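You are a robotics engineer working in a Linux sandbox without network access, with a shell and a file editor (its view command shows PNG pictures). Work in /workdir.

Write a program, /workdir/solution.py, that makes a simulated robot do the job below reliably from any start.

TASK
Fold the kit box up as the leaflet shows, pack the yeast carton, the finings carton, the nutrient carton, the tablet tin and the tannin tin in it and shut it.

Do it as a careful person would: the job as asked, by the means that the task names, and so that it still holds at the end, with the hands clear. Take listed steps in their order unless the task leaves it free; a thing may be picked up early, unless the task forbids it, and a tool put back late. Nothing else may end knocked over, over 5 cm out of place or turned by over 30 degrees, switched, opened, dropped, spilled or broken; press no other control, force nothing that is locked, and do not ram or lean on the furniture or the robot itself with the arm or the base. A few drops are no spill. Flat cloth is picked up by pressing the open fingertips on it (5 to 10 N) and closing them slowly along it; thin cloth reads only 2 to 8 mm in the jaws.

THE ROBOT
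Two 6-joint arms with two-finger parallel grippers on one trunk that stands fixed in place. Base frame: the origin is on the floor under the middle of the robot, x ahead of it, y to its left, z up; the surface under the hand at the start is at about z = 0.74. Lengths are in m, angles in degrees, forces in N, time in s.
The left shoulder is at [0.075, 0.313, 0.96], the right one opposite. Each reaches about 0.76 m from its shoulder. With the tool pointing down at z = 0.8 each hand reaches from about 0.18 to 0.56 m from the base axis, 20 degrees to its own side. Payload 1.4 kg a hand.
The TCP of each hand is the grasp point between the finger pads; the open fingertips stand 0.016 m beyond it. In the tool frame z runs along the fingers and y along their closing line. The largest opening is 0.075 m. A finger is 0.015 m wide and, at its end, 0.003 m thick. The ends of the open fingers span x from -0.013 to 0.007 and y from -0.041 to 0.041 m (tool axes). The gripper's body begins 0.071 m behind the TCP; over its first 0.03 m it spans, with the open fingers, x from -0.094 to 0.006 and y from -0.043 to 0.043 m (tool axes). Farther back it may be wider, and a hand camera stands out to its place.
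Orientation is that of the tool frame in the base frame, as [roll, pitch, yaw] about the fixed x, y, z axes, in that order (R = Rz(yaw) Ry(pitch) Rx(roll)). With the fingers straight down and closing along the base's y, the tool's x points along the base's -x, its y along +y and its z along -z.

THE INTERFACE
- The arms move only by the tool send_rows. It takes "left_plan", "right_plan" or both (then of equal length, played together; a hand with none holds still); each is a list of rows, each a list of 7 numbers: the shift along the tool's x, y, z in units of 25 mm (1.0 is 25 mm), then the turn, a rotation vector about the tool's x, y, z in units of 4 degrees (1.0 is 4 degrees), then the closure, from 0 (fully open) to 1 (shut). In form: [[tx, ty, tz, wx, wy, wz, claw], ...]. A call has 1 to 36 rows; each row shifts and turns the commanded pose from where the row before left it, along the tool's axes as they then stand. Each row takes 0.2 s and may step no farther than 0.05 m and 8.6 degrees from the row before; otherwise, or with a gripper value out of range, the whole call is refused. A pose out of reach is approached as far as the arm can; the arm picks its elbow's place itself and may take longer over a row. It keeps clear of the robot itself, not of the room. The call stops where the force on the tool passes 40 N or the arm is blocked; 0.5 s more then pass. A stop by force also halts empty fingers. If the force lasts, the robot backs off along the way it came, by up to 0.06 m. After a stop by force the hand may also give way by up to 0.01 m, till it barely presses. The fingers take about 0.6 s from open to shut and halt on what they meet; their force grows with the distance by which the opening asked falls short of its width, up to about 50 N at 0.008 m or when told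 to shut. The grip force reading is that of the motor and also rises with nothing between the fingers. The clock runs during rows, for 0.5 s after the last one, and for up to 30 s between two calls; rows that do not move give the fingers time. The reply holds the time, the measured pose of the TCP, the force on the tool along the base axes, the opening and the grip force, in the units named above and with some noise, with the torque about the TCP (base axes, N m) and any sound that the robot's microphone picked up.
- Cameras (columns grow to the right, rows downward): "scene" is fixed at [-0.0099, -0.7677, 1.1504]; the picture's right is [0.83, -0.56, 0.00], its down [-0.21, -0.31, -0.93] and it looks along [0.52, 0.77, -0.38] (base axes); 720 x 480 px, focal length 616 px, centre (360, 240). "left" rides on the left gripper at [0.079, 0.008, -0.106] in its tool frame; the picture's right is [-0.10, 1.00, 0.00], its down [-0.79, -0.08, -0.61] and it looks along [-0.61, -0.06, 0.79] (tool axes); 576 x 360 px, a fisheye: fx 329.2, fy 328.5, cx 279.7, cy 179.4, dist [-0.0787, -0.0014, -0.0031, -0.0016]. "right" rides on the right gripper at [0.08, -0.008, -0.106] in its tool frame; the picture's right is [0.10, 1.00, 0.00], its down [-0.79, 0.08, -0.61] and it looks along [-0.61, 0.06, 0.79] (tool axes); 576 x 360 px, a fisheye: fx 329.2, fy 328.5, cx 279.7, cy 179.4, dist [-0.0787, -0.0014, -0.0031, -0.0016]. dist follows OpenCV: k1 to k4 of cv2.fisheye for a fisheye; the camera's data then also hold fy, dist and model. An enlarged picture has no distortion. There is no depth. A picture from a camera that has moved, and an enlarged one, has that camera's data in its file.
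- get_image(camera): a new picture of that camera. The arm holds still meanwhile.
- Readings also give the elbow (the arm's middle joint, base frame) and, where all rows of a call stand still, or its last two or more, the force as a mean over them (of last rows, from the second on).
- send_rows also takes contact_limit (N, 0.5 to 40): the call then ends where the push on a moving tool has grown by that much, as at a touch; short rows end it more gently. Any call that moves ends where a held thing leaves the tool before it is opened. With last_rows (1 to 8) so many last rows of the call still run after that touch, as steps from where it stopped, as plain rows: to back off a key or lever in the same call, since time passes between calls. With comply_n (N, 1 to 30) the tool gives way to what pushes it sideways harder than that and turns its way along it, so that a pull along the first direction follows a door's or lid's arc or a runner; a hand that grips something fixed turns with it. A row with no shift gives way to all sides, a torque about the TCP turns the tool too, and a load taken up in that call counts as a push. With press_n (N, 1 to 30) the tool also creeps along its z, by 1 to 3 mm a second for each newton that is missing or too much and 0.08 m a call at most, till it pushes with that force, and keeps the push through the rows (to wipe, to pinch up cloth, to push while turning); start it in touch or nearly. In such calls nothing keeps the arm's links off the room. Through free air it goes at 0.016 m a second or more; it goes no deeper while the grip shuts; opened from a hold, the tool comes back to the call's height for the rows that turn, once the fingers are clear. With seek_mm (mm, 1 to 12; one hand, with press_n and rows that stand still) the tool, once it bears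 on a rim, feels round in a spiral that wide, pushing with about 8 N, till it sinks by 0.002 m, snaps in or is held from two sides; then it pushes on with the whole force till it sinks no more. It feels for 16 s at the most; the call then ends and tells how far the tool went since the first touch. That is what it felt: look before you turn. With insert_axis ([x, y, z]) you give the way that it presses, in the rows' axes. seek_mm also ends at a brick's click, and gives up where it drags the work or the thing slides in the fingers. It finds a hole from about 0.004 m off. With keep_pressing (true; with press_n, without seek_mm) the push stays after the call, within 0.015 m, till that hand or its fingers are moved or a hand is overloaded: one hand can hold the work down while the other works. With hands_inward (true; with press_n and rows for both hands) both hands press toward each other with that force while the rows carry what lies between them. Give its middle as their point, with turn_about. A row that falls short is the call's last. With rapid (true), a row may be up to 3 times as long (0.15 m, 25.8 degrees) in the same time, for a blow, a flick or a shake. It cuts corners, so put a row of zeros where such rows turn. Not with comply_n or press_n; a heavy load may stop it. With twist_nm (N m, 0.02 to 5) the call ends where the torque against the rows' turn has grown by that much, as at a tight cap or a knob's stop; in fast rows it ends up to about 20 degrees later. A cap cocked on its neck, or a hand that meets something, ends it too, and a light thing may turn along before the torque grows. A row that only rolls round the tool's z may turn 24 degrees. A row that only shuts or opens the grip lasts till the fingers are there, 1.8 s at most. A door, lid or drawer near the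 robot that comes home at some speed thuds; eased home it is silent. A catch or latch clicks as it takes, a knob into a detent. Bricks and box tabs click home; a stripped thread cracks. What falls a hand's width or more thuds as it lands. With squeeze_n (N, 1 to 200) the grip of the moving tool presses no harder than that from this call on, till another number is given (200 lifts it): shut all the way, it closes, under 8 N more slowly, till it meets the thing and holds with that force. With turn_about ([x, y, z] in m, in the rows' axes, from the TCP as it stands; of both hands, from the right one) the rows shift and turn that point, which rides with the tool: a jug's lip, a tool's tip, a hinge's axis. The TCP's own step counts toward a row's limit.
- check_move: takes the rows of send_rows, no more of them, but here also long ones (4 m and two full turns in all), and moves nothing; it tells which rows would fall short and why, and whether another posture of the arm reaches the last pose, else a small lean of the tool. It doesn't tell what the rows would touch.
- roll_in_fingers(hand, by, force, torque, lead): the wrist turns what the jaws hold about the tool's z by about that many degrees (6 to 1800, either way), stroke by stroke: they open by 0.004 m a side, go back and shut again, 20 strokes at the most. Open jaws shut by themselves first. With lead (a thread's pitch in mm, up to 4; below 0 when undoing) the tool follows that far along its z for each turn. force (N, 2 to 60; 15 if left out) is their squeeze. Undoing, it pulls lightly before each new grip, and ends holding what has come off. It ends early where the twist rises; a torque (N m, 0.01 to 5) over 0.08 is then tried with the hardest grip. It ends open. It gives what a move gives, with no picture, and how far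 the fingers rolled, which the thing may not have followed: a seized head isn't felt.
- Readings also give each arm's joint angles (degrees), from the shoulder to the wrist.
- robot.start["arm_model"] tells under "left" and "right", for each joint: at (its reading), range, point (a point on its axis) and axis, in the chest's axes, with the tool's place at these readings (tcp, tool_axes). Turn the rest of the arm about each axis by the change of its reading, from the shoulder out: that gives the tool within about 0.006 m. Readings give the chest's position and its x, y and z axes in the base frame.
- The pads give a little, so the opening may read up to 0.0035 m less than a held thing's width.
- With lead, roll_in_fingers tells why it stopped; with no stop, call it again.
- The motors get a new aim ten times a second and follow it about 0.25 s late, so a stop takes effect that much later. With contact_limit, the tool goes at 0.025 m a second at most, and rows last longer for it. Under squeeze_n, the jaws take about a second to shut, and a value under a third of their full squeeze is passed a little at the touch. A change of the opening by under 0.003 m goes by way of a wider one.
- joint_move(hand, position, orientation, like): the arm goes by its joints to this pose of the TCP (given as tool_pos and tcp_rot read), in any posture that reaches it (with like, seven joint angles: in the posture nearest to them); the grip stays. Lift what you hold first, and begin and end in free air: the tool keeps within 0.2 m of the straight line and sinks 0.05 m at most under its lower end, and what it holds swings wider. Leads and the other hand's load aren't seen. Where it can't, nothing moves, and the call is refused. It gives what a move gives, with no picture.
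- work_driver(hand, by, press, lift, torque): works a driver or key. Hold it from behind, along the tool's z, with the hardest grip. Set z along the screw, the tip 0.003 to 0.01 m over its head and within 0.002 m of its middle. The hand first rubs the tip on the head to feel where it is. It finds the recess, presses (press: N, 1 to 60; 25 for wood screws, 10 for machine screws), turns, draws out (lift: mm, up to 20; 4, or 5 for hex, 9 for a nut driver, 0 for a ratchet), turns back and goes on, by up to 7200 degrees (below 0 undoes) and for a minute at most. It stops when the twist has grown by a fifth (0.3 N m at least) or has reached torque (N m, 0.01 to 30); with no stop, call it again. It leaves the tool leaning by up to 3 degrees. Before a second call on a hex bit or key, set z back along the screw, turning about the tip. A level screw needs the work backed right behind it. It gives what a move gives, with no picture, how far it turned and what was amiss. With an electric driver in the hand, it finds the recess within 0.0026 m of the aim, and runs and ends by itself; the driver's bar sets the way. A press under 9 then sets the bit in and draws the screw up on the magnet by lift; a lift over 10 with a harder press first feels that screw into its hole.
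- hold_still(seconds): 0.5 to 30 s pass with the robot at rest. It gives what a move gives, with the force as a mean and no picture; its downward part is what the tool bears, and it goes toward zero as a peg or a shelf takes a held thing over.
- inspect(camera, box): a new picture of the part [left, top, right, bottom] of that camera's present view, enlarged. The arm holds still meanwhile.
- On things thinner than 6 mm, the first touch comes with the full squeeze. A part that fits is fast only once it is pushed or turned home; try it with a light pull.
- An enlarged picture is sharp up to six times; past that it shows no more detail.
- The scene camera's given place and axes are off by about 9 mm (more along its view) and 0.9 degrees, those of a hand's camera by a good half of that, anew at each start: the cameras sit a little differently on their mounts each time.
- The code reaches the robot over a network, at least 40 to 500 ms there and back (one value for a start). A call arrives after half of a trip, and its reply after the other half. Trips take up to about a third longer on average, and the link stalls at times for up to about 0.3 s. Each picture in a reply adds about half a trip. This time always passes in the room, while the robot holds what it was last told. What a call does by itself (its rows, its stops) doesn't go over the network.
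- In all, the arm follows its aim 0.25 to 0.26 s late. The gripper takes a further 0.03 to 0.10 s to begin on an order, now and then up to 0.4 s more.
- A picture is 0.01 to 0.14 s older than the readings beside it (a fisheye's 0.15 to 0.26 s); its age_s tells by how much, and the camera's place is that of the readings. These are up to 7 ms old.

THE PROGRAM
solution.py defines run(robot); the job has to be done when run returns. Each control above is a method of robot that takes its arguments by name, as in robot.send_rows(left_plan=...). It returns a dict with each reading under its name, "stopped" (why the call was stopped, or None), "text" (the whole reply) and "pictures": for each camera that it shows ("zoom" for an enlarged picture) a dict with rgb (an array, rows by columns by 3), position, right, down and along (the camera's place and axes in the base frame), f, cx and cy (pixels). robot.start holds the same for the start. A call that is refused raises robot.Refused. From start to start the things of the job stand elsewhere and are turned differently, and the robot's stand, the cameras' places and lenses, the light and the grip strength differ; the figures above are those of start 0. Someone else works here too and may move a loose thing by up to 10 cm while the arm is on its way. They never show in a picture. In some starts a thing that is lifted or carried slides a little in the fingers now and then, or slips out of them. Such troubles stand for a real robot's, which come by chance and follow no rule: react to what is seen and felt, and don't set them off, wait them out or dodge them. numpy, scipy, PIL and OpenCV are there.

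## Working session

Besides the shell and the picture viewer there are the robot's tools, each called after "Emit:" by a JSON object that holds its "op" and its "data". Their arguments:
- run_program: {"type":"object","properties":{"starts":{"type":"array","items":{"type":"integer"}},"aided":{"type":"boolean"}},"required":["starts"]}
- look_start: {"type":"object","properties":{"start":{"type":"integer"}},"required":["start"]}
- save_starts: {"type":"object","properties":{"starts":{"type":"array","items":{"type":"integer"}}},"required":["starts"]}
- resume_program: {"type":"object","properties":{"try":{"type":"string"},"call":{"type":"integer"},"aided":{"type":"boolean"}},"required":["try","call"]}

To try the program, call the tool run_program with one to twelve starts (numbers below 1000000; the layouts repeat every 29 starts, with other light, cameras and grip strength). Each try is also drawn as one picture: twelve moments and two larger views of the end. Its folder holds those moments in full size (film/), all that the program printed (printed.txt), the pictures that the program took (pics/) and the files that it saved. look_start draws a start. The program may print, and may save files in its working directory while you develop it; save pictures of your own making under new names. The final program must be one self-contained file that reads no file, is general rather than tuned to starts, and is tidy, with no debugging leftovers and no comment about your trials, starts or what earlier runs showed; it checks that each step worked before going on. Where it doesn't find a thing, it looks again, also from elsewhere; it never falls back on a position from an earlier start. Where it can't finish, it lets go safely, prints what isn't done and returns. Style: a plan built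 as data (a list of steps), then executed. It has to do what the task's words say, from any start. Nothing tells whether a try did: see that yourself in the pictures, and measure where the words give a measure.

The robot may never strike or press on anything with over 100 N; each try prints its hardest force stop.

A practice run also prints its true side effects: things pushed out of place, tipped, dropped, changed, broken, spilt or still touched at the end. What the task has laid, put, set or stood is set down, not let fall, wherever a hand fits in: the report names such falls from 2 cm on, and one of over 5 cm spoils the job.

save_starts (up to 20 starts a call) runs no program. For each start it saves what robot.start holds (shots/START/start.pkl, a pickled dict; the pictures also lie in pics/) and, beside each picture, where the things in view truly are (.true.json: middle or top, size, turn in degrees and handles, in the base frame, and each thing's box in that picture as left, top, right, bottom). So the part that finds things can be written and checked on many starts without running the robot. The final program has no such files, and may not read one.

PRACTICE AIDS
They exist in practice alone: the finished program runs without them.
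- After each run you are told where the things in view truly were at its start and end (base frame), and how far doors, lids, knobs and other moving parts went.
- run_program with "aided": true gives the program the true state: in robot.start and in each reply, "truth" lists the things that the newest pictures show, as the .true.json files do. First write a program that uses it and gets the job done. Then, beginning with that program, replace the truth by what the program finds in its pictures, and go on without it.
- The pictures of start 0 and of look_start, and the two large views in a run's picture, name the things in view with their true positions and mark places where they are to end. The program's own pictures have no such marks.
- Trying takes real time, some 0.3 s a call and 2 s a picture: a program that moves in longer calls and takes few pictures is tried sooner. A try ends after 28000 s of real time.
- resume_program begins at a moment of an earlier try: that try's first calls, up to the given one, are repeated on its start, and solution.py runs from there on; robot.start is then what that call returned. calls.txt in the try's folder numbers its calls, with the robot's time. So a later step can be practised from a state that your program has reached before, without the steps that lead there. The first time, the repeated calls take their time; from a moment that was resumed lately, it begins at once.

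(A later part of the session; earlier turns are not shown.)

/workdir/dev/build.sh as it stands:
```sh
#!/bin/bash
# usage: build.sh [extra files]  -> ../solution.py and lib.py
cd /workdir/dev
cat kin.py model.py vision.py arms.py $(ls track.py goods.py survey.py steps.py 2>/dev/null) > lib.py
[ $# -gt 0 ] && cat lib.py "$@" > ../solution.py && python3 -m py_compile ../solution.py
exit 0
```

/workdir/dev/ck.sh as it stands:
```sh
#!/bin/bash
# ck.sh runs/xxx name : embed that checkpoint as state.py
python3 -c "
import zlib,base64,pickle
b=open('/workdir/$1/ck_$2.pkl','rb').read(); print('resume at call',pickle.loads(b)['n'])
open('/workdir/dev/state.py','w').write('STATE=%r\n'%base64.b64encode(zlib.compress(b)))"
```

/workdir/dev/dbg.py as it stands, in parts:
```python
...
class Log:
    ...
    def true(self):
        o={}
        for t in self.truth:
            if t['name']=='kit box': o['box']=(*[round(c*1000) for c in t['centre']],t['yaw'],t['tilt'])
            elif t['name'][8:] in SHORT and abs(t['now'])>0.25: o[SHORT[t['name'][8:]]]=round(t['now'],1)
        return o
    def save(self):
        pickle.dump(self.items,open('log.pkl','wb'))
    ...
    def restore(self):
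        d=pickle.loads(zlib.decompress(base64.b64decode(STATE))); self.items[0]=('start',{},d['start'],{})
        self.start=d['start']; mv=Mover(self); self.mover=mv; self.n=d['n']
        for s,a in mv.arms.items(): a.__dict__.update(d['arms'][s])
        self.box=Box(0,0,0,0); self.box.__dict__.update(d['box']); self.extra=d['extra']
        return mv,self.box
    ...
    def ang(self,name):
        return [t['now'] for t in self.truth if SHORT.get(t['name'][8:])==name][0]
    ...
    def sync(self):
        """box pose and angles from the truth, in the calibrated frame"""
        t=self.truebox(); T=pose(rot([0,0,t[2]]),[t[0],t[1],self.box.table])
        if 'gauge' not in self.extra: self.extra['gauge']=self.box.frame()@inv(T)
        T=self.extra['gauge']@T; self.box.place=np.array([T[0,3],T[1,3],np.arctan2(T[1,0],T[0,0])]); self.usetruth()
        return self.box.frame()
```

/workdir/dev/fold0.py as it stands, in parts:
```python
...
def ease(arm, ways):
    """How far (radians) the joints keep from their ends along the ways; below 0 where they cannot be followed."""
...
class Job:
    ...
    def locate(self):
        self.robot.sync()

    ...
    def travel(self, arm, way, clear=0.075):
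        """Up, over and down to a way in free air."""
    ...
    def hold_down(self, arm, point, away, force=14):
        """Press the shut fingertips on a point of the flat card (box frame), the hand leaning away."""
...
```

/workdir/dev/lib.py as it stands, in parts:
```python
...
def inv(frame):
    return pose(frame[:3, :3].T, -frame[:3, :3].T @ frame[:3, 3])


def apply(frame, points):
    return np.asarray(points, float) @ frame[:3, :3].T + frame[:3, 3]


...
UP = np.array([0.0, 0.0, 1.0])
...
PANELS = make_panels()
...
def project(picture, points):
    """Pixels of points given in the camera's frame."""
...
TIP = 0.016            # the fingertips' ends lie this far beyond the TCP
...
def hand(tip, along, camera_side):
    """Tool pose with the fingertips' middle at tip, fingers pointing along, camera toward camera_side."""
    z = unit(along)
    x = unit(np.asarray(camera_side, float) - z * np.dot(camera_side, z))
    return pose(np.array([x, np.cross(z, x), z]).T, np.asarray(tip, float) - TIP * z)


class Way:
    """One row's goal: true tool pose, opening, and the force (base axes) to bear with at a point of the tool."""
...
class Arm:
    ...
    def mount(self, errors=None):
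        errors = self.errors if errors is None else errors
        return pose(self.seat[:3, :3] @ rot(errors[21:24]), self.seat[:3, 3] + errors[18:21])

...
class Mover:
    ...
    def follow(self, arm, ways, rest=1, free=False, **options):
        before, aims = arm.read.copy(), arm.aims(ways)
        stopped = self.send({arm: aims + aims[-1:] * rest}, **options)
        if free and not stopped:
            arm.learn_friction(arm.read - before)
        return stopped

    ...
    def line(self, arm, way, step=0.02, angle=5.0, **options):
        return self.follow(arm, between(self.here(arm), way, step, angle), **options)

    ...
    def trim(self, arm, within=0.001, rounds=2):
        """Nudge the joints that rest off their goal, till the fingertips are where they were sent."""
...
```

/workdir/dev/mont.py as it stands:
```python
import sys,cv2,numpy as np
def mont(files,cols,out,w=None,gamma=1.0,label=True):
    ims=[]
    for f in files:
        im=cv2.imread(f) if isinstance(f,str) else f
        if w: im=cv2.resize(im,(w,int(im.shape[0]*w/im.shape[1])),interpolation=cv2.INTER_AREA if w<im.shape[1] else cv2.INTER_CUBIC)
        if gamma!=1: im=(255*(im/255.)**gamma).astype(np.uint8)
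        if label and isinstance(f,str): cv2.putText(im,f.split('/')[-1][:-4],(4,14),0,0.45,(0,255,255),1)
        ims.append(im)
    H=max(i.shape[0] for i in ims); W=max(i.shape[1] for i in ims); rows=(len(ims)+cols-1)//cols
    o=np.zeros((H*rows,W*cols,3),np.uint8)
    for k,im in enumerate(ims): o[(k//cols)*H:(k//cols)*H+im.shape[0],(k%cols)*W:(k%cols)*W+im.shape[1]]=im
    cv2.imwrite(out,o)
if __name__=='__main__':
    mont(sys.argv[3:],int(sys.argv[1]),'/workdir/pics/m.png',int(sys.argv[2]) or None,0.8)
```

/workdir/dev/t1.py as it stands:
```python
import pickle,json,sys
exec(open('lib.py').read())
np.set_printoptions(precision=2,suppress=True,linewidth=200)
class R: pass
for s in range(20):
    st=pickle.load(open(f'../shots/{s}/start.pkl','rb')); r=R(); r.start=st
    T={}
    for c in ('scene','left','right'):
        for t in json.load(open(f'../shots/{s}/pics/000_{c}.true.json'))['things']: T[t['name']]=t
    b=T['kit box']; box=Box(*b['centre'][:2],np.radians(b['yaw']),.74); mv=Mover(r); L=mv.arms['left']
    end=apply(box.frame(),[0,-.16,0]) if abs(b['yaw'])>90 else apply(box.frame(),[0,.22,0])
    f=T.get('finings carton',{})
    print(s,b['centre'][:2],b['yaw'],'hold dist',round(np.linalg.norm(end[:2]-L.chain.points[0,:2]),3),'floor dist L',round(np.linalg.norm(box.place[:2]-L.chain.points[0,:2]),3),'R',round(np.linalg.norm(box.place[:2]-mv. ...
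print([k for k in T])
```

```bash
cd /workdir/dev; cat fold0.py dbg.py exp13.py exp15.py
```

```text
# ---------------------------------------------------------------- folding with one hand
class Crease:
    """A crease in cross-section: the inner fingertip pins the parent panel, the outer one works the flap.

    pin is that fingertip's distance from the crease, tilt the hand's lean toward the parent.
    """

    def __init__(self, box, name, length, along, camera_side, pin):
        self.frame, self.length, self.pin = box.frame(), length, pin
        self.out = np.array([*PANELS[name][2], 0.0])
        self.across = np.abs(self.out[[1, 0, 2]])
        self.point = np.array([*PANELS[name][1], 0.0]) * np.abs(self.out) + along * self.across
        self.camera_side = camera_side * self.across

    def way(self, tilt, opening, press=0.0, share=1.0, lift=0.0, pull=0.0):
        t = np.radians(tilt)
        closing, pointing = np.cos(t) * self.out + np.sin(t) * UP, np.sin(t) * self.out - np.cos(t) * UP
        tool = hand(self.point - self.pin * self.out + (CARD + lift) * UP + (opening / 2 + 0.003) * closing,
                    pointing, self.camera_side)
        bearing = -np.sign(tool[:3, 1] @ closing) * (opening / 2 + 0.002) * (2 * share - 1)
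        return Way(self.frame @ tool, opening, self.frame[:3, :3] @ (-press * UP - pull * self.out), [0, bearing, TIP])

    def span(self, tilt, fold):
        """The opening at which the outer finger holds the flap at this fold."""
        t, f = np.radians([tilt, fold])
        if fold <= tilt + 90:
            return (self.pin * np.cos(t) + self.length * np.cos(f - t) - 0.003
                    + CARD / 2 * (abs(np.sin(f - t)) - np.sin(t)))
        return (self.pin * np.sin(f) + CARD / 2 * (1 + np.cos(f))) / np.sin(f - t) - 0.003

    def carried(self, tilt, rest):
        """The fold at this tilt, if the flap's edge stays where it met the pad of the upright hand."""
        sine = np.sin(np.radians(rest)) + self.pin / self.length * np.sin(np.radians(tilt))
        return tilt + np.degrees(np.arcsin(min(1.0, sine)))

    def measure(self, arm):
        tool = inv(self.frame) @ arm.tool()
        closing = tool[:3, 1] * np.sign(tool[:3, 1] @ self.out)
        corner = apply(tool, [0, 0, TIP]) - (arm.opening / 2 + 0.003) * closing
        return (self.point - corner) @ self.out, corner[2] - CARD, np.degrees(np.arcsin(closing[2]))


def ease(arm, ways):
    """How far (radians) the joints keep from their ends along the ways; below 0 where they cannot be followed."""
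    q, least = seed_for(arm, ways[0].tool), 1.0
    for way in ways:
        q, miss = arm.solve(way.tool, q)
        free = np.minimum(q - arm.errors[:6] - arm.chain.low, arm.chain.high + arm.errors[:6] - q).min()
        room = stand_clearance(arm, hand_points(way.tool, way.opening)) - 0.02
        least = min(least, free - 0.03 - 20 * miss, 10 * room)
    return least


def stepped(ways):
    """The same ways, with no change of the opening by less than 3.5 mm."""
    last = ways[-1].opening
    for way in ways[::-1]:
        last = way.opening = way.opening if abs(way.opening - last) >= 0.0035 else last
    return ways


class Job:
    def __init__(self, robot, mover, box):
        self.robot, self.mover, self.box = robot, mover, box
        self.left, self.right = mover.arms['left'], mover.arms['right']

    def locate(self):
        self.robot.sync()

    def tip_height(self, arm):
        return hand_points(arm.tool(), arm.opening)[:, 2].min() - self.box.table

    def travel(self, arm, way, clear=0.075):
        """Up, over and down to a way in free air."""
        mover, here = self.mover, self.mover.here(arm)
        def raised(w):
            low = hand_points(w.tool, w.opening)[:, 2].min() - self.box.table
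            return Way(pose(position=max(0.0, clear - low) * UP) @ w.tool, w.opening)
        if gap(here.tool, raised(here).tool)[0] > 0.002:
            mover.line(arm, raised(here), free=True)
        q, _ = arm.solve(raised(way).tool, seed_for(arm, way.tool))
        mover.swing(arm, q, way.opening)
        if gap(way.tool, raised(way).tool)[0] > 0.002:
            mover.line(arm, way, 0.012, free=True)

    def set_down(self, arm, crease, tilt, opening, press, share):
        """Bring the fingertips down on the card without dragging it."""
        mover = self.mover
        self.travel(arm, crease.way(tilt, opening, lift=0.015))
        mover.line(arm, crease.way(tilt, opening, lift=0.007), 0.004, free=True)
        mover.trim(arm)
        mover.follow(arm, [crease.way(tilt, opening, lift=0.003), crease.way(tilt, opening, lift=0.001)]
                     + [crease.way(tilt, opening, force, share) for force in (3, 3, press / 2, press)])

    def creases(self, arm, name, length, alongs, pin, tilts):
        """The easiest way to take this crease, and the greatest of the tilts that the arm can give it."""
        for tilt in tilts:
            options = [Crease(self.box, name, length, along, side, pin) for along in alongs for side in (1, -1)]
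            eases = [ease(arm, [c.way(t, 0.05, lift=h) for t, h in ((0, 0.06), (0, 0), (tilt / 2, 0), (tilt, 0))]) for c in options]
            if max(eases) > 0.03:
                break
        return options[int(np.argmax(eases))], tilt

    def slide_blank(self, arm, shift, press=9):
        at = lambda lift, share, force=0.0: Way(hand(apply(self.box.frame(), [0, 0, CARD + lift]) + share * np.array([*shift, 0.0]), -UP, [-1, 0, 0]), 0.03, [0, 0, -force])
        self.travel(arm, at(0.012, 0))
        self.mover.follow(arm, [at(0.006, 0), at(0.002, 0), at(0, 0, 3), at(0, 0, press)] + between(at(0, 0, press), at(0, 1, press), 0.008), rest=2)
        self.robot.rep('slid')
        self.mover.follow(arm, [at(0, 1, 2), at(0.01, 1), at(0.03, 1), at(0.06, 1)])

    def pinch_up(self, arm, name, length, alongs=(0.0,), squeeze=9, press=12, pull=5, strokes=4):
        """Raise a flap stroke by stroke: squeeze its edge against the fingertip in its crease and lean the hand."""
        mover, log = self.mover, self.robot
        crease, lean = self.creases(arm, name, length, alongs, 0.007, (56, 50, 45, 40, 35, 30))
        opening = length + 0.014
        self.set_down(arm, crease, -3, opening, press, 0.7)
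        out = [self.st(arm, crease, name)]
        rest = self.box.angles[name]
        for stroke in range(strokes):
            flat = rest < 8
            ask = length - 0.014 if flat else 0.0
            def squeezing(tilt, force, share, span):
                way = crease.way(tilt, span, force, share, pull=pull if flat else 2)
                way.opening = ask
                return way
            crease.pin = 0.003
            for _ in range(2):
                if not mover.follow(arm, [squeezing(-3 if flat else 0, press if flat else 8, 0.8, crease.span(0, rest) - 0.001)], rest=6, squeeze_n=squeeze): break
            out.append('|' + self.st(arm, crease, name))
            span = arm.opening
            if span < 0.012: tilt = 0; break
            tilt = lean
            mover.follow(arm, [squeezing(t, (press if flat else 8) - t / 15, min(1, 0.85 + t / 20), span) for t in np.linspace(1, lean, 12)])
            out.append(self.st(arm, crease, name))
            if arm.opening < ask + 0.003 or arm.opening < 0.012: break
            mover.follow(arm, between(crease.way(lean, arm.opening, 6), crease.way(lean, opening - 0.004, 6), 0.01)
                         + [crease.way(t, opening - 0.004, 6) for t in np.linspace(lean, 0, 9)], squeeze_n=squeeze)
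            tilt = 0; rest = log.ang(name); out.append(f'rest{rest:.0f}')
            crease.frame = log.sync()
            if rest > 42: break
        mover.follow(arm, [crease.way(t, opening, 4) for t in (tilt, tilt, *np.linspace(tilt, 0, 8 if tilt else 1))], squeeze_n=8)
        mover.line(arm, crease.way(0, opening, lift=0.07), 0.015, free=True)
        print('pinch', name, lean, squeeze, press, pull, ', '.join(out), '->', log.ang(name), log.true()['box'])

    def sweep_over(self, arm, name, length, goal, alongs=(0.0,), rest=None, verbose=False):
        """Fold a raised flap over to the goal angle."""
        mover, log = self.mover, self.robot
        rest = self.box.angles[name] if rest is None else rest
        pin = min(length + 0.007, FULL_OPENING - 0.005 - length * np.cos(np.radians(min(rest, 90))))
        crease, lean = self.creases(arm, name, length, alongs, pin, (48, 44, 40, 35, 30) if pin < length else (30, 25))
        self.set_down(arm, crease, 1, FULL_OPENING, 12, 1)
        out = [self.st(arm, crease, name)]
        crease.pin = crease.measure(arm)[0]
        tilts = np.linspace(0, lean, 10)
        folds = [min(t + 88, crease.carried(t, rest) + 6 + max(0, crease.carried(t, rest) - t - 45)) for t in tilts]
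        ways = [crease.way(t, min(FULL_OPENING, crease.span(t, f)), 12) for t, f in zip(tilts, folds)]
        mover.follow(arm, stepped(ways), squeeze_n=10); out.append(self.st(arm, crease, name))
        last = max(0.0, crease.span(lean, goal))
        ways = stepped([crease.way(lean, o, 12) for o in np.linspace(ways[-1].opening, last, 8)])
        for part in ([ways] if not verbose else [[w] for w in ways]):
            for _ in range(3):
                if not mover.follow(arm, part, rest=3, squeeze_n=20): break
            out.append(self.st(arm, crease, name))
        if verbose: log.zoom(apply(crease.frame, crease.point + 0.02 * UP), 0.06)
        mover.follow(arm, between(crease.way(lean, arm.opening, 8), crease.way(lean, 0.06, 8), 0.008)
                     + between(crease.way(lean, 0.06, 8), crease.way(0, FULL_OPENING, 4)))
        mover.line(arm, crease.way(0, FULL_OPENING, lift=0.07), 0.015, free=True)
        print('sweep', name, 'pin', round(pin * 1000), lean, out, '->', log.ang(name))

    def st(self, arm, crease, name):
        log = self.robot; keep = crease.frame; crease.frame = log.sync(); m = crease.measure(arm); crease.frame = keep
        return f"a{log.ang(name):.1f} g{log.last["right_finger_force"]:.0f} o{arm.opening*1000:.1f} pin{m[0]*1000:.0f}/{m[1]*1000:.0f} t{m[2]:.0f} F{arm.force[2]:.0f}"

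    def fold_up(self, arm, name, length, rest, goal, alongs=(0.0,), verbose=False):
        for _ in range(6):
            self.locate()
            now = self.box.angles[name]
            if now >= rest:
                return True
            if now < 14:
                self.pinch_up(arm, name, length, alongs)
            else:
                self.sweep_over(arm, name, length, goal, alongs, verbose=verbose)
        return False

    def park(self, arm):
        """Draw the arm up and aside."""
        here = self.mover.here(arm)
        self.mover.line(arm, Way(pose(position=max(0.0, 0.12 - self.tip_height(arm)) * UP) @ here.tool, here.opening), free=True)
        sign = 1 if arm.side == 'left' else -1
        tool = hand([0.27, sign * 0.46, self.box.table + 0.2], -UP, [-1, 0, 0])
        self.mover.swing(arm, arm.solve(tool, seed_for(arm, tool))[0], arm.asked)

    def hold_down(self, arm, point, away, force=14):
        """Press the shut fingertips on a point of the flat card (box frame), the hand leaning away."""
        frame, options = self.box.frame(), []
        for lean in (35, 45):
            for side in (1, -1):
                pointing = frame[:3, :3] @ (-np.sin(np.radians(lean)) * np.array([*away, 0.0]) - np.cos(np.radians(lean)) * UP)
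                options.append(hand(apply(frame, [*point, CARD + 0.002]), pointing, side * np.cross(pointing, UP)))
        tool = max(options, key=lambda t: min(0.15, ease(arm, [Way(t, 0.0), Way(pose(position=0.07 * UP) @ t, 0.0)])))
        at = lambda lift, press=0.0: Way(pose(position=lift * UP) @ tool, 0.0, [0, 0, -press])
        self.travel(arm, at(0.012))
        self.mover.follow(arm, [at(0.006), at(0.002), at(0, 3), at(0, 3), at(0, force / 2), at(0, force)], rest=2)
        print('hold', arm.side, arm.force, apply(inv(frame) @ arm.tool(), [0, 0, TIP]) * 1000)

    def let_up(self, arm):
        here = self.mover.here(arm)
        self.mover.follow(arm, [Way(pose(position=lift * UP) @ here.tool, here.opening) for lift in (0.002, 0.01, 0.03, 0.05)])

    def turn_ear(self, arm, name, goal=140):
        """Grip a standing ear from above and roll it in about its crease."""
        mover, box, log = self.mover, self.box, self.robot
        side = PANELS[name][0]
        outward, onward = np.array([*PANELS[side][2], 0.0]), np.array([*PANELS[name][2], 0.0])
        stand = min(box.angles[side] + 3, 85)
        def grip(camera, fold, opening, lift=0.0):
            tip = outward * (SIDE_X + 0.022 + lift) + onward * (EAR_Y + (0.038 if camera > 0 else 0.03)) + CARD / 2 * UP
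            return Way(box.panel(name, **{side: stand, name: fold}) @ hand(tip, -outward, camera * onward), opening)
        start = box.angles[name]
        camera = max((1, -1), key=lambda c: ease(arm, [grip(c, f, 0.03) for f in np.linspace(start, goal, 4)]))
        self.travel(arm, grip(camera, start, 0.032, 0.04))
        mover.line(arm, grip(camera, start, 0.032), 0.01, free=True)
        mover.trim(arm)
        mover.follow(arm, [grip(camera, start, 0.0)], rest=6, squeeze_n=20)
        st = lambda: f"a{log.ang(name):.0f} side{log.ang(side):.0f} g{log.last['right_finger_force']:.0f} o{arm.opening*1000:.1f} F{arm.force}"
        out = [st()]
        for part in np.array_split(np.arange(start + 6, goal + 1, 6.0), 3):
            mover.follow(arm, [grip(camera, f, 0.0) for f in part]); out.append(st())
        mover.follow(arm, [grip(camera, goal, 0.0)], rest=8); out.append(st())
        mover.follow(arm, [grip(camera, f, 0.0) for f in np.linspace(goal, 84, 9)] + [grip(camera, 84, 0.025)] * 3)
        mover.line(arm, grip(camera, 84, 0.025, 0.055), 0.015, free=True)
        print('ear', name, camera, out, '->', log.ang(name), log.ang(side))


import pickle, time, base64, zlib
np.set_printoptions(precision=1,suppress=True,linewidth=200)
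SHORT={'left side':'side-','right side':'side+','left front ear':'front ear-','right front ear':'front ear+','left back ear':'back ear-','right back ear':'back ear+','front wall':'front','wall top':'top','inner wall':'inner','back wall':'back','lid':'lid','lid flap':'flap','left lid wing':'wing-','right lid wing':'wing+'}
class Log:
    def __init__(self, robot):
        self.r=robot; self.start=robot.start; self.Refused=robot.Refused; self.items=[]; self.note={}; self.extra={}; self.mover=None; self.box=None
        self.items.append(('start',{},self.strip(robot.start),{})); self.truth=robot.start.get('truth',[]); self.n=0; self.last=robot.start
    def strip(self,r):
        o={k:v for k,v in r.items() if k!='pictures'}
        o['pictures']={c:{k:v for k,v in p.items() if k!='rgb'} for c,p in r.get('pictures',{}).items()}
        return o
    def __getattr__(self,n):
        f=getattr(self.r,n)
        def g(**kw):
            r=f(**kw); self.n+=1
            note=dict(self.note)
            if self.mover: note['arms']={s:dict(aim=a.aim.copy(),goal=a.goal.copy(),lean=a.lean.copy(),errors=a.errors.copy(),state=a.state(),camera=a.camera(),tool=a.tool(),opening=a.opening) for s,a in self.mover.arms.items()}
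            if self.box: note['box']=(self.box.place.copy(),self.box.table,dict(self.box.angles))
            self.items.append((n,kw,self.strip(r),note))
            if 'truth' in r: self.truth=r['truth']
            if n=='send_rows': self.last=r
            if r.get('stopped'): print('  STOP',self.n,r['stopped'].split(';')[0].replace('(the readings are from after the stop)','').replace('stopped in ',''))
            return r
        return g
    def true(self):
        o={}
        for t in self.truth:
            if t['name']=='kit box': o['box']=(*[round(c*1000) for c in t['centre']],t['yaw'],t['tilt'])
            elif t['name'][8:] in SHORT and abs(t['now'])>0.25: o[SHORT[t['name'][8:]]]=round(t['now'],1)
        return o
    def save(self):
        pickle.dump(self.items,open('log.pkl','wb'))
    def checkpoint(self,name,**extra):
        d=dict(arms={s:{k:v for k,v in a.__dict__.items() if k!='chain'} for s,a in self.mover.arms.items()},box=dict(self.box.__dict__),n=self.n,extra={**getattr(self,'extra',{}),**extra},start={k:v for k,v in self.items[0][2].items()})
        pickle.dump(d,open(f'ck_{name}.pkl','wb')); print('CHECKPOINT',name,'call',self.n)
    def restore(self):
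        d=pickle.loads(zlib.decompress(base64.b64decode(STATE))); self.items[0]=('start',{},d['start'],{})
        self.start=d['start']; mv=Mover(self); self.mover=mv; self.n=d['n']
        for s,a in mv.arms.items(): a.__dict__.update(d['arms'][s])
        self.box=Box(0,0,0,0); self.box.__dict__.update(d['box']); self.extra=d['extra']
        return mv,self.box
    def zoom(self,centre,half=0.09):
        p=self.items[0][2]['pictures']['scene']; c=apply(inv(read_camera(p)),centre); u,v=project(p,c); h=p['f']*half/c[2]
        return self.inspect(camera='scene',box=[int(max(0,u-1.5*h)),int(max(0,v-h)),int(min(720,u+1.5*h)),int(min(480,v+h))])
    def usetruth(self):
        for t in self.truth:
            if t['name'][8:] in SHORT: self.box.angles[SHORT[t['name'][8:]]]=t['now']
    def rep(self,tag,side='right'):
        a=self.mover.arms[side]; t=apply(inv(self.box.frame())@a.tool(),[0,0,TIP]); g=apply(inv(self.box.frame())@self.mover.here(a).tool,[0,0,TIP])
        print(self.n,tag,'tip',t*1000,'miss',(t-g)*1000,'F',a.force@self.box.frame()[:3,:3],'o',round(a.opening*1000,1),self.last.get(side+'_finger_force'),str(self.true()).replace("'",''),[l for l in self.last.get('text','').split('\n') if 'sound' in l or 'hear' in l or 'click' in l] or '')
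    def ang(self,name):
        return [t['now'] for t in self.truth if SHORT.get(t['name'][8:])==name][0]
    def truebox(self):
        t=[t for t in self.truth if t['name']=='kit box'][0]; return np.array([*t['centre'][:2],np.radians(t['yaw'])])
    def sync(self):
        """box pose and angles from the truth, in the calibrated frame"""
        t=self.truebox(); T=pose(rot([0,0,t[2]]),[t[0],t[1],self.box.table])
        if 'gauge' not in self.extra: self.extra['gauge']=self.box.frame()@inv(T)
        T=self.extra['gauge']@T; self.box.place=np.array([T[0,3],T[1,3],np.arctan2(T[1,0],T[0,0])]); self.usetruth()
        return self.box.frame()
def run(robot):
    robot=Log(robot); mv=Mover(robot); robot.mover=mv
    b=[t for t in robot.truth if t['name']=='kit box'][0]
    box=Box(*b['centre'][:2],np.radians(b['yaw']),0.74); robot.box=box; job=Job(robot,mv,box)
    sv=Survey(mv,box)
    for arm,other,n in ((job.right,job.left,14),(job.left,job.right,12)):
        job.park(other)
        for q in sv.poses(arm,n):
            mv.swing(arm,q,FULL_OPENING); sv.look(arm)
        print('err',np.degrees(arm.errors[:18]),arm.errors[18:21]*1000,np.degrees(arm.errors[21:]),'scatter',np.array(sv.scatter(arm))*1000)
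    print('box',box.place[:2]*1000,np.degrees(box.place[2]),box.table,b['centre'],b['yaw'])
    job.park(job.left); robot.sync()
    robot.checkpoint('cal')
    arm=job.right
    job.fold_up(arm,'side-',.0485,74,142); robot.rep('far')
    job.fold_up(arm,'side+',.0485,74,142); robot.rep('near')
    robot.checkpoint('sides')
    robot.save()
def run(robot):
    robot=Log(robot); mv,box=robot.restore(); job=Job(robot,mv,box); arm=job.right
    for name,L,al,sq,F,pin,pull,pics in (('side-',.0485,0,9,12,.007,5,1),('side+',.0485,0,9,12,.012,0,0),('flap',.04,0,6,16,.016,0,0),('wing-',.04,.222,6,16,.016,4,0)):
        job.locate(); c=Crease(box,name,L,al,1 if name!='flap' else 1,pin); c,_=job.creases(arm,name,L,(al,),pin,(30,))
        O=L+pin+.007; ask=L-.012; C=apply(c.frame,c.point+.02*c.out+.012*UP)
        job.set_down(arm,c,-3,O,F,.6); out=[job.st(arm,c,name)]
        def step(t,share,rest=1,**kw):
            span=arm.opening if t>-3 else c.span(0,0)
            w=c.way(t,span,F,share,pull=pull); w.opening=ask; mv.follow(arm,[w],rest=rest,**kw)
            f=arm.force@c.frame[:3,:3]
            out.append(f"{job.st(arm,c,name)} x{f@c.out:.0f} b{robot.true()['box'][:2]}")
            if pics: robot.zoom(C,.04)
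        c.pin=c.measure(arm)[0]; step(-3,.6,6,squeeze_n=sq); c.pin=c.measure(arm)[0]
        for t in (-1,1,3,5,8,11,14,18,22,26,30):
            step(t,min(1,.8+t/10))
            if arm.opening<ask+.002: break
        print(name,sq,F,pull); print('\n'.join(out))
        mv.follow(arm,[c.way(t,O,4) for t in (t,t,*np.linspace(t,0,6))],squeeze_n=8); mv.line(arm,c.way(0,O,lift=.07),.015,free=True)
    robot.save()
```

View /workdir/start0/pics/000_scene.png

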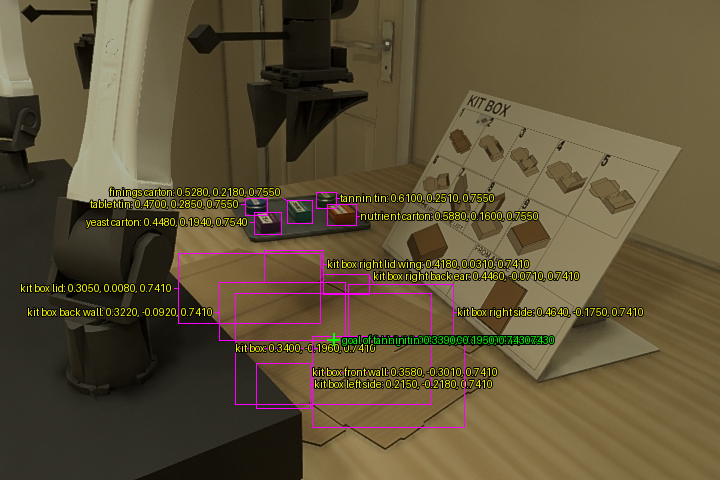

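```bash
cd /workdir; ls runs; cat runs/023*/printed.txt | cut -c1-200; cat runs/022*/printed.txt | cut -c1-420
```

```text
002_start0
003_start4
004_start12
004_start8
005_start4
006_start16
007_start5
008_start5
009_start5
010_start5
011_start5
012_start5
013_start5
014_start5
015_start5
016_start5
017_start5
018_start5
019_start5
020_start5
021_start4
021_start5
022_start5
023_start5
side- 9 12 5
a0.0 g0 o61.7 pin9/-1 t-3 F14
a-0.0 g6 o53.8 pin11/-1 t-4 F11 x6 b(399, -283)
a1.0 g10 o51.3 pin9/-1 t-3 F12 x6 b(389, -282)
a2.7 g6 o50.8 pin9/-1 t-2 F12 x7 b(387, -282)
a5.1 g6 o50.6 pin9/-2 t1 F12 x7 b(387, -282)
a7.3 g6 o50.8 pin9/-2 t3 F12 x7 b(386, -282)
a0.1 g0 o37.1 pin5/-2 t5 F13 x4 b(384, -282)
side+ 9 12 0
a0.0 g0 o67.3 pin11/1 t-3 F21
a0.1 g10 o52.9 pin6/-0 t-2 F20 x5 b(379, -282)
a0.8 g9 o52.9 pin6/-0 t-1 F15 x2 b(379, -282)
a2.9 g10 o52.8 pin5/0 t1 F15 x3 b(379, -282)
a5.4 g9 o52.7 pin5/0 t3 F15 x2 b(379, -282)
a7.7 g8 o52.6 pin5/-0 t5 F14 x2 b(379, -282)
a10.9 g7 o52.7 pin6/0 t8 F14 x2 b(379, -282)
a13.9 g7 o52.4 pin6/-0 t11 F15 x2 b(379, -282)
a0.1 g0 o38.2 pin6/0 t13 F11 x-0 b(376, -281)
flap 6 16 0
a0.1 g0 o62.9 pin15/-1 t-3 F19
a1.4 g0 o49.2 pin10/-1 t-2 F15 x2 b(377, -282)
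a1.9 g10 o42.2 pin4/-1 t-1 F14 x3 b(377, -281)
a4.7 g9 o42.0 pin4/-1 t2 F14 x2 b(377, -281)
a7.0 g8 o41.8 pin4/-1 t4 F14 x2 b(377, -281)
a9.2 g8 o41.8 pin4/-1 t6 F15 x2 b(377, -281)
a12.3 g7 o41.9 pin4/-1 t8 F14 x3 b(377, -281)
a15.2 g7 o41.8 pin5/-1 t11 F15 x1 b(377, -281)
a18.6 g6 o41.5 pin5/-1 t14 F13 x3 b(377, -281)
a3.4 g0 o26.8 pin5/-2 t18 F12 x1 b(377, -283)
wing- 6 16 4
a0.2 g0 o63.0 pin18/-2 t-3 F19
a0.4 g5 o57.5 pin20/-1 t-3 F14 x8 b(377, -282)
a3.6 g5 o57.4 pin20/-2 t-1 F14 x7 b(377, -282)
a6.0 g4 o57.3 pin20/-2 t1 F14 x6 b(377, -282)
a8.9 g4 o57.3 pin20/-2 t3 F14 x6 b(377, -282)
a0.3 g0 o28.9 pin18/-2 t3 F14 x3 b(377, -283)
66 slid tip [ 4.7 -2.6  3.4] miss [-33.9  -4.8   0.4] F [-4.7 -0.4  7.7] o 30.2 0.1 {box: (402, -283, 741, 177.0, 0)} 
67 after tip [34.7  0.7 64.2] miss [-3.6 -1.5  1.2] F [ 0.1  0.  -1.7] o 30.2 0.1 {box: (401, -283, 741, 177.0, 0)} 
pinch side- 56 9 12 5 a0 g1 o62 pin7/-2 t-3 F17, |a0 g10 o53 pin11/-2 t-4 F11, a1 g0 o34 pin7/-5 t52 F19 -> 0.0 (410, -283, 742, 177.0, 0)
pinch side- 56 12 12 5 a0 g0 o62 pin7/-2 t-3 F17, |a0 g14 o47 pin4/-2 t-4 F11, a0 g0 o33 pin0/-5 t53 F19 -> 0.0 (408, -280, 742, 178.0, 0)
pinch side+ 45 9 12 5 a0 g0 o62 pin2/0 t-2 F20, |a0 g7 o47 pin1/0 t-3 F10, a0 g0 o35 pin-6/-1 t34 F14 -> 0.0 (419, -280, 741, 178.0, 0)
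pinch side+ 40 12 12 5 a0 g0 o63 pin4/1 t-2 F21, |a0 g12 o48 pin3/0 t-3 F13, a0 g0 o35 pin-2/-1 t30 F14 -> 0.0 (428, -279, 741, 178.0, 0)
pinch inner 56 9 12 5 a0 g0 o62 pin6/1 t-3 F15, |a0 g9 o46 pin3/-1 t-3 F12, a49 g10 o44 pin1/-1 t54 F13, rest17 -> 16.5 (425, -284, 742, 177.0, 0)
pinch flap 56 7 12 5 a0 g0 o54 pin6/-1 t-3 F14, |a1 g6 o39 pin3/-1 t-3 F10, a0 g0 o25 pin-3/-3 t53 F12 -> 0.1 (426, -283, 742, 177.0, 0)
pinch flap 56 10 12 5 a0 g0 o54 pin7/-1 t-3 F14, |a1 g11 o39 pin2/-1 t-4 F10, a0 g0 o25 pin-11/-2 t53 F13 -> -0.0 (422, -269, 742, 178.0, 0)
pinch wing- 56 7 12 5 a0 g0 o54 pin9/-3 t-3 F14, |a0 g4 o47 pin11/-2 t-4 F11, a1 g0 o26 pin6/-5 t52 F17 -> 0.6 (435, -288, 742, -179.0, 0)
pinch wing- 30 10 12 5 a0 g0 o54 pin34/-3 t2 F18, |a0 g4 o28 pin35/-2 t-1 F15, a0 g0 o26 pin37/-3 t25 F11 -> 0.2 (447, -295, 742, -178.0, 0)
pinch wing+ 30 7 12 5 a0 g0 o54 pin4/0 t-3 F16, |a0 g16 o34 pin-0/-0 t-3 F14, a0 g0 o25 pin-3/-2 t24 F12 -> 0.0 (464, -298, 742, -179.0, 0)
pinch wing+ 30 10 12 5 a0 g0 o54 pin5/0 t-3 F16, |a0 g6 o41 pin8/-1 t-3 F12, a0 g0 o25 pin1/-2 t24 F10 -> 0.2 (470, -299, 742, -180.0, 0)
181 end tip [145.5 214.8  71.5] miss [-1.  -1.  -1.4] F [ 0.2 -0.  -0.3] o 54.2 0.1 {box: (470, -299, 742, -180.0, 0), back ear+: 0.3, flap: 0.3, back ear-: 0.3} 
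```

```bash
cd /workdir; head -c 1500 runs/021_start4/printed.txt; cd dev; python3 t1.py | head -30
```

```text
err [-0.  -1.2  1.5  2.3 -1.  -0.4  0.   0.1  0.1  0.3  0.1 -0.  -0.2 -0.1 -0.  -0.1 -0.1  0. ] [ 0.8 -0.7 -0.3] [-0.2 -0.1  0.1] scatter [0.8 0.6 0.8 1.2 0.9 1.1 0.6 1.6 0.7 1.1 0.8 1.2 0.9 0.6]
err [-0.3 -0.3  0.5  3.9 -0.7 -2.2 -0.   0.   0.   0.1  0.6  0.  -0.2 -0.1 -0.1  0.  -0.   0. ] [-0.2 -1.   7.5] [-0.1 -0.2  0.3] scatter [0.8 1.  0.7 0.7 0.7 0.9 0.6 0.7 0.9 0.5 0.7]
box [435.8 -98.4] -179.18111602708822 0.7416377639519378 [0.454, -0.101, 0.741] -179.0
CHECKPOINT cal call 62
  STOP call 69 stopped in row 5 (right hand): the arm was blocked (hand on something outside); the commanded pose is now the measured one | clock: 148.4
  STOP call 70 stopped in row 4 (right hand): the force on the tool passed its limit at 40 N (the readings are from after the stop); the commanded pose is now the measured one | clock: 149.9
  STOP call 71 stopped in row 5 (right hand): the arm was blocked (hand on something outside); the commanded pose is now the measured one | clock: 151.7
  STOP call 72 stopped in row 3 (right hand): the force on the tool passed its limit at 40 N (the readings are from after the stop); the commanded pose is now the measured one | clock: 153.2
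  STOP call 73 stopped in row 6 (right hand): the arm was blocked (hand on something outside); the commanded pose is now the measured one | clock: 155.8
  STOP call 74 stopped in row 6 (right hand): the arm was blocked (hand on something outside); the commanded pose is now the measured one | clock: 158.4
pinch side- 52 [0 [0.34, -0.196] 10.0 hold dist 0.369 floor dist L 0.57 R 0.299 tray [0.528, 0.218] 77.0 bases [0.06 0.3  0.92] [ 0.06 -0.3   0.92] [-0.   -0.    0.96]
1 [0.412, -0.04] 179.0 hold dist 0.398 floor dist L 0.489 R 0.437 tray [0.443, 0.303] 170.0 bases [0.06 0.3  0.92] [ 0.06 -0.3   0.92] [0.   0.   0.96]
2 [0.294, -0.079] -167.0 hold dist 0.298 floor dist L 0.446 R 0.322 tray [0.369, 0.262] 63.0 bases [0.06 0.3  0.92] [ 0.06 -0.3   0.92] [0.   0.   0.96]
3 [0.391, -0.335] 8.0 hold dist 0.514 floor dist L 0.716 R 0.333 tray [0.475, 0.173] -174.0 bases [0.06 0.3  0.92] [ 0.06 -0.3   0.92] [ 0.   -0.    0.96]
4 [0.454, -0.101] -179.0 hold dist 0.46 floor dist L 0.562 R 0.441 tray [0.44, 0.318] -19.0 bases [0.06 0.3  0.92] [ 0.06 -0.3   0.92] [-0.    0.    0.96]
5 [0.402, -0.283] 177.0 hold dist 0.55 floor dist L 0.676 R 0.342 tray [0.369, 0.073] -105.0 bases [0.06 0.3  0.92] [ 0.06 -0.3   0.92] [-0.    0.    0.96]
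6 [0.301, -0.288] 172.0 hold dist 0.504 floor dist L 0.635 R 0.241 tray [0.462, 0.189] 161.0 bases [0.06 0.3  0.92] [ 0.06 -0.3   0.92] [-0.   -0.    0.96]
7 [0.476, -0.212] -174.0 hold dist 0.533 floor dist L 0.66 R 0.425 tray [0.566, 0.172] 130.0 bases [0.06 0.3  0.92] [ 0.06 -0.3   0.92] [-0.    0.    0.96]
8 [0.346, -0.168] 177.0 hold dist 0.426 floor dist L 0.549 R 0.315 tray [0.488, 0.255] 48.0 bases [0.06 0.3  0.92] [ 0.06 -0.3   0.92] [-0.   -0.    0.96]
9 [0.331, -0.194] 154.0 hold dist 0.489 floor dist L 0.563 R 0.291 tray [0.514, 0.154] 45.0 bases [0.06 0.3  0.92] [ 0.06 -0.3   0.92] [ 0.   -0.    0.96]
10 [0.277, -0.329] 4.0 hold dist 0.457 floor dist L 0.666 R 0.219 tray [0.406, 0.144] 167.0 bases [0.06 0.3  0.92] [ 0.06 -0.3   0.92] [0.   0.   0.96]
11 [0.427, -0.236] -160.0 hold dist 0.496 floor dist L 0.65 R 0.373 tray [0.508, 0.112] 128.0 bases [0.06 0.3  0.92] [ 0.06 -0.3   0.92] [-0.    0.    0.96]
12 [0.392, -0.08] 173.0 hold dist 0.416 floor dist L 0.505 R 0.398 tray [0.528, 0.227] -12.0 bases [0.06 0.3  0.92] [ 0.06 -0.3   0.92] [-0.    0.    0.96]
13 [0.36, -0.288] -163.0 hold dist 0.504 floor dist L 0.66 R 0.3 tray [0.381, 0.176] -120.0 bases [0.06 0.3  0.92] [ 0.06 -0.3   0.92] [-0.    0.    0.96]
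14 [0.307, -0.121] -165.0 hold dist 0.336 floor dist L 0.488 R 0.305 tray [0.273, 0.221] 148.0 bases [0.06 0.3  0.92] [ 0.06 -0.3   0.92] [ 0.   -0.    0.96]
15 [0.434, -0.269] 175.0 hold dist 0.564 floor dist L 0.681 R 0.375 tray [0.575, 0.167] 153.0 bases [0.06 0.3  0.92] [ 0.06 -0.3   0.92] [-0.   -0.    0.96]
16 [0.414, -0.171] 165.0 hold dist 0.507 floor dist L 0.589 R 0.377 tray [0.426, 0.198] 137.0 bases [0.06 0.3  0.92] [ 0.06 -0.3   0.92] [0.   0.   0.96]
17 [0.462, -0.195] -180.0 hold dist 0.523 floor dist L 0.638 R 0.415 tray [0.611, 0.292] 20.0 bases [0.06 0.3  0.92] [ 0.06 -0.3   0.92] [ 0.   -0.    0.96]
18 [0.334, -0.183] 171.0 hold dist 0.442 floor dist L 0.555 R 0.298 tray [0.335, 0.198] -39.0 bases [0.06 0.3  0.92] [ 0.06 -0.3   0.92] [ 0.   -0.    0.96]
19 [0.408, -0.305] -162.0 hold dist 0.542 floor dist L 0.698 R 0.348 tray [0.536, 0.091] -7.0 bases [0.06 0.3  0.92] [ 0.06 -0.3   0.92] [ 0.   -0.    0.96]
['kit box', 'yeast carton', 'kit box inside', 'finings carton', 'nutrient carton', 'tablet tin', 'tannin tin', 'kit box front wall', 'kit box wall top', 'kit box inner wall', 'kit box left front ear', 'kit box right front ear', 'kit box left side', 'kit box right side', 'kit box back wall', 'kit box left back ear']
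```

```bash
cd /workdir/dev
cat > exp16.py <<'E'
def edge_way(box, name, along, side, s, z, tilt, force, opening=0.06):
    """Outer finger's leading corner at (s, z) in the crease's cross-section."""
    out = np.array([*PANELS[name][2], 0.0]); across = np.abs(out[[1, 0, 2]])
    point = np.array([*PANELS[name][1], 0.0]) * np.abs(out) + along * across
    t = np.radians(tilt)
    closing, pointing = np.cos(t) * out + np.sin(t) * UP, np.sin(t) * out - np.cos(t) * UP
    tool = hand(point + s * out + z * UP - opening / 2 * closing, pointing, side * across)
    frame = box.frame()
    return Way(frame @ tool, opening, frame[:3, :3] @ (force[0] * out + force[1] * UP), [0, np.sign(tool[:3, 1] @ closing) * opening / 2, TIP])

def tipzoom(robot, arm, local, half=42):
    p = robot.start['pictures'][arm.side]
    u, v = project(p, apply(inv(arm.mount()), local))
    return robot.inspect(camera=arm.side, box=[int(u - half), int(v - half), int(u + half), int(v + half)])

def run(robot):
    robot=Log(robot); mv,box=robot.restore(); job=Job(robot,mv,box); arm=job.right
    job.locate()
    job.hold_down(job.left,(0.0,-0.07),(0,-1),18)
    for name,L,al,tilt,N,pics in (('side+',.0485,0.01,-6,8,1),):
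        job.locate()
        side=max((1,-1),key=lambda c: ease(arm,[edge_way(box,name,al,c,s,z,tilt,(0,0)) for s,z in ((L,0),(0,.04),(-.02,.02))])+0.2*c)
        W=lambda s,z,f=(0,0): edge_way(box,name,al,side,s,z,tilt,f)
        out=np.array([*PANELS[name][2],0.]); pt=np.array([*PANELS[name][1],0.])*np.abs(out)
        def st(tag):
            T=inv(robot.sync())@arm.tool(); c=apply(T,[0,np.sign(T[:3,1]@out)*arm.opening/2,TIP]); f=arm.force@box.frame()[:3,:3]
            a=robot.ang(name); r=np.radians(a); s,z=(c-pt)@out*1000,c[2]*1000
            print(f"{tag} a{a:.1f} corner {s:.1f},{z:.1f} rel {s*np.cos(r)+(z-1.5)*np.sin(r)-L*1000:.1f},{-s*np.sin(r)+(z-1.5)*np.cos(r):.1f} t{np.degrees(np.arcsin(-T[:3,2]@out*-1)):.0f} F{f@out:.0f},{f[2]:.0f} left{job.left.force[2]:.0f} b{robot.true()['box'][:4]}")
            box.place=keep.copy()
            if pics: tipzoom(robot,arm,[0,np.sign(T[:3,1]@out)*arm.opening/2,TIP])
        keep=box.place.copy()
        job.travel(arm,W(L+.01,.015)); mv.line(arm,W(L+.01,.006),.004,free=True); mv.trim(arm)
        mv.follow(arm,[W(L+.01,.002),W(L+.01,0,(0,-3)),W(L+.008,0,(-1,-4))]); st('down')
        mv.follow(arm,[W(L+.004,0,(-2,-4)),W(L,0,(-N/2,-4)),W(L,0,(-N,-4)),W(L,0,(-N,-3))]); st('push')
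        for a in (0.1,3,6,10,15,20,27,35,45,55):
            r=np.radians(a); n=N*(1-a/90)
            mv.follow(arm,[W(L*np.cos(r)+.0015*np.sin(r),.0015+L*np.sin(r)-.0015*np.cos(r),(-n*np.cos(r),-n*np.sin(r)))]); st(a)
            if a>8 and robot.ang(name)<a/3: break
        else:
            pics=0
            for a,R in ((70,.042),(90,.036),(110,.032),(125,.03),(135,.03),(145,.03)):
                r=np.radians(a); f=.0024*a/R/1000*1000/1000*1000 if 0 else .0024*a/R
                mv.line(arm,W(R*np.cos(r)+.0015*np.sin(r),.0015+R*np.sin(r)-.0015*np.cos(r),(-f*np.sin(r)*.6,f*np.cos(r)*.6)),.008); st(a)
            mv.line(arm,W(.02,.035),.01); st('back')
        mv.line(arm,W(.03,.08),.015); st('up')
    robot.save()
E
./ck.sh runs/021_start4 cal; ./build.sh dbg.py state.py fold0.py exp16.py
```

```text
resume at call 62
```

Emit:
{"op": "resume_program", "data": {"try": "021_start4", "call": 62, "aided": true}}

```text
start 4: the program ran to its end; ended at 165 s after 21 calls; force stops 0; side effects: kit box is still touched; picture: runs/024_start4/film.png
truly, at the start (base frame, m): kit box middle [0.454, -0.101, 0.741], turned -179.0 degrees; yeast carton middle [0.423, 0.4, 0.754], turned -19.0 degrees; kit box inside top [0.454, -0.103, 0.743], turned -179.0 degrees; finings carton middle [0.44, 0.318, 0.755], turned -19.0 degrees; nutrient carton middle [0.377, 0.263, 0.755], turned -19.0 degrees; tablet tin middle [0.512, 0.37, 0.755], turned -19.0 degrees; tannin tin middle [0.466, 0.233, 0.755], turned -19.0 degrees; kit box right front ear middle [0.326, 0.004, 0.741], turned to -0.0 degrees (shut 90.0, open 0.0); kit box right side middle [0.328, -0.103, 0.741], turned to 0.0 degrees (shut 90.0, open 0.0); kit box front wall middle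 [0.452, 0.005, 0.741], turned to -0.0 degrees (shut 90.0, open 0.0); kit box wall top middle [0.452, 0.033, 0.741], turned to -0.0 degrees (shut 90.0, open 0.0); kit box right back ear middle [0.33, -0.209, 0.741], turned to 0.0 degrees (shut 90.0, open 0.0); kit box inner wall middle [0.451, 0.061, 0.741], turned to -0.0 degrees (shut 90.0, open 0.0); kit box back wall middle [0.456, -0.207, 0.741], turned to -0.0 degrees (shut 90.0, open 0.0); kit box right lid wing middle [0.342, -0.313, 0.741], turned to 0.0 degrees (shut 90.0, open 0.0); kit box left front ear middle [0.578, 0.009, 0.741], turned to -0.0 degrees (shut 90.0, open 0.0)
truly, at the end (base frame, m): kit box middle [0.455, -0.101, 0.741], turned -179.0 degrees; yeast carton middle [0.423, 0.4, 0.754], turned -19.0 degrees; kit box inside top [0.455, -0.103, 0.743], turned -179.0 degrees; finings carton middle [0.44, 0.318, 0.755], turned -19.0 degrees; nutrient carton middle [0.377, 0.263, 0.755], turned -19.0 degrees; tablet tin middle [0.512, 0.37, 0.755], turned -19.0 degrees; tannin tin middle [0.466, 0.233, 0.755], turned -19.0 degrees; kit box front wall middle [0.453, 0.005, 0.741], turned to 0.0 degrees (shut 90.0, open 0.0); kit box wall top middle [0.452, 0.033, 0.742], turned to -0.0 degrees (shut 90.0, open 0.0); kit box inner wall middle [0.452, 0.061, 0.742], turned to -0.0 degrees (shut 90.0, open 0.0); kit box right side middle [0.329, -0.103, 0.742], turned to 0.6 degrees (shut 90.0, open 0.0); kit box right front ear middle [0.327, 0.004, 0.742], turned to 0.0 degrees (shut 90.0, open 0.0); kit box left front ear middle [0.579, 0.009, 0.742], turned to 0.0 degrees (shut 90.0, open 0.0); kit box right back ear middle [0.331, -0.209, 0.742], turned to 0.0 degrees (shut 90.0, open 0.0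); kit box left side middle [0.581, -0.098, 0.742], turned to 0.0 degrees (shut 90.0, open 0.0); kit box back wall middle [0.457, -0.207, 0.741], turned to -0.0 degrees (shut 90.0, open 0.0)
truly, parts that move: kit box right front ear turns from 90 (shut) to 0 (open) degrees: -0 at the start, -0 to -0 on the way, 0 at the end; kit box right side turns from 90 (shut) to 0 (open) degrees: 0 at the start, 0 to 0.7 on the way, 0.6 at the end; kit box front wall turns from 90 (shut) to 0 (open) degrees: -0 at the start, -0 to -0 on the way, 0 at the end; kit box wall top turns from 90 (shut) to 0 (open) degrees: -0 at the start, -0 to -0 on the way, -0 at the end; kit box right back ear turns from 90 (shut) to 0 (open) degrees: 0 at the start, 0 to 0 on the way, 0 at the end; kit box inner wall turns from 90 (shut) to 0 (open) degrees: -0 at the start, -0 to -0 on the way, -0 at the end; kit box back wall turns from 90 (shut) to 0 (open) degrees: -0 at the start, -0 to -0 on the way, -0 at the end; kit box right lid wing turns from 90 (shut) to 0 (open) degrees: 0 at the start, 0 to 0 on the way, 0 at the end
hold left [-0.   1.1 19.4] [  4.3 -72.6  -2.5]
down a0.0 corner 59.3,2.2 rel 10.8,0.7 t-6 F4,7 left19 b(454, -101, 741, -179.0)
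push a0.0 corner 43.5,2.9 rel -5.0,1.4 t-7 F7,3 left19 b(454, -101, 741, -179.0)
0.1 a0.0 corner 43.3,3.2 rel -5.2,1.7 t-7 F9,3 left20 b(454, -101, 741, -179.0)
3 a0.1 corner 44.2,3.4 rel -4.3,1.9 t-7 F6,-0 left21 b(455, -101, 741, -179.0)
6 a0.3 corner 44.1,3.7 rel -4.4,2.0 t-7 F5,-1 left20 b(455, -101, 741, -179.0)
10 a0.6 corner 44.2,4.0 rel -4.3,2.1 t-7 F5,-1 left20 b(455, -101, 741, -179.0)
up a0.6 corner 30.6,80.1 rel -17.1,78.3 t-6 F1,-1 left20 b(455, -101, 741, -179.0)
```

```bash
cd /workdir; ls runs/024_start4/pics | tr '\n' ' '; python3 dev/mont.py 3 480 $(ls runs/024_start4/pics/*zoom*.png | head -6)
```

```text
093_zoom.json 093_zoom.png 095_zoom.json 095_zoom.png 098_zoom.json 098_zoom.png 100_zoom.json 100_zoom.png 102_zoom.json 102_zoom.png 104_zoom.json 104_zoom.png 107_zoom.json 107_zoom.png 
```

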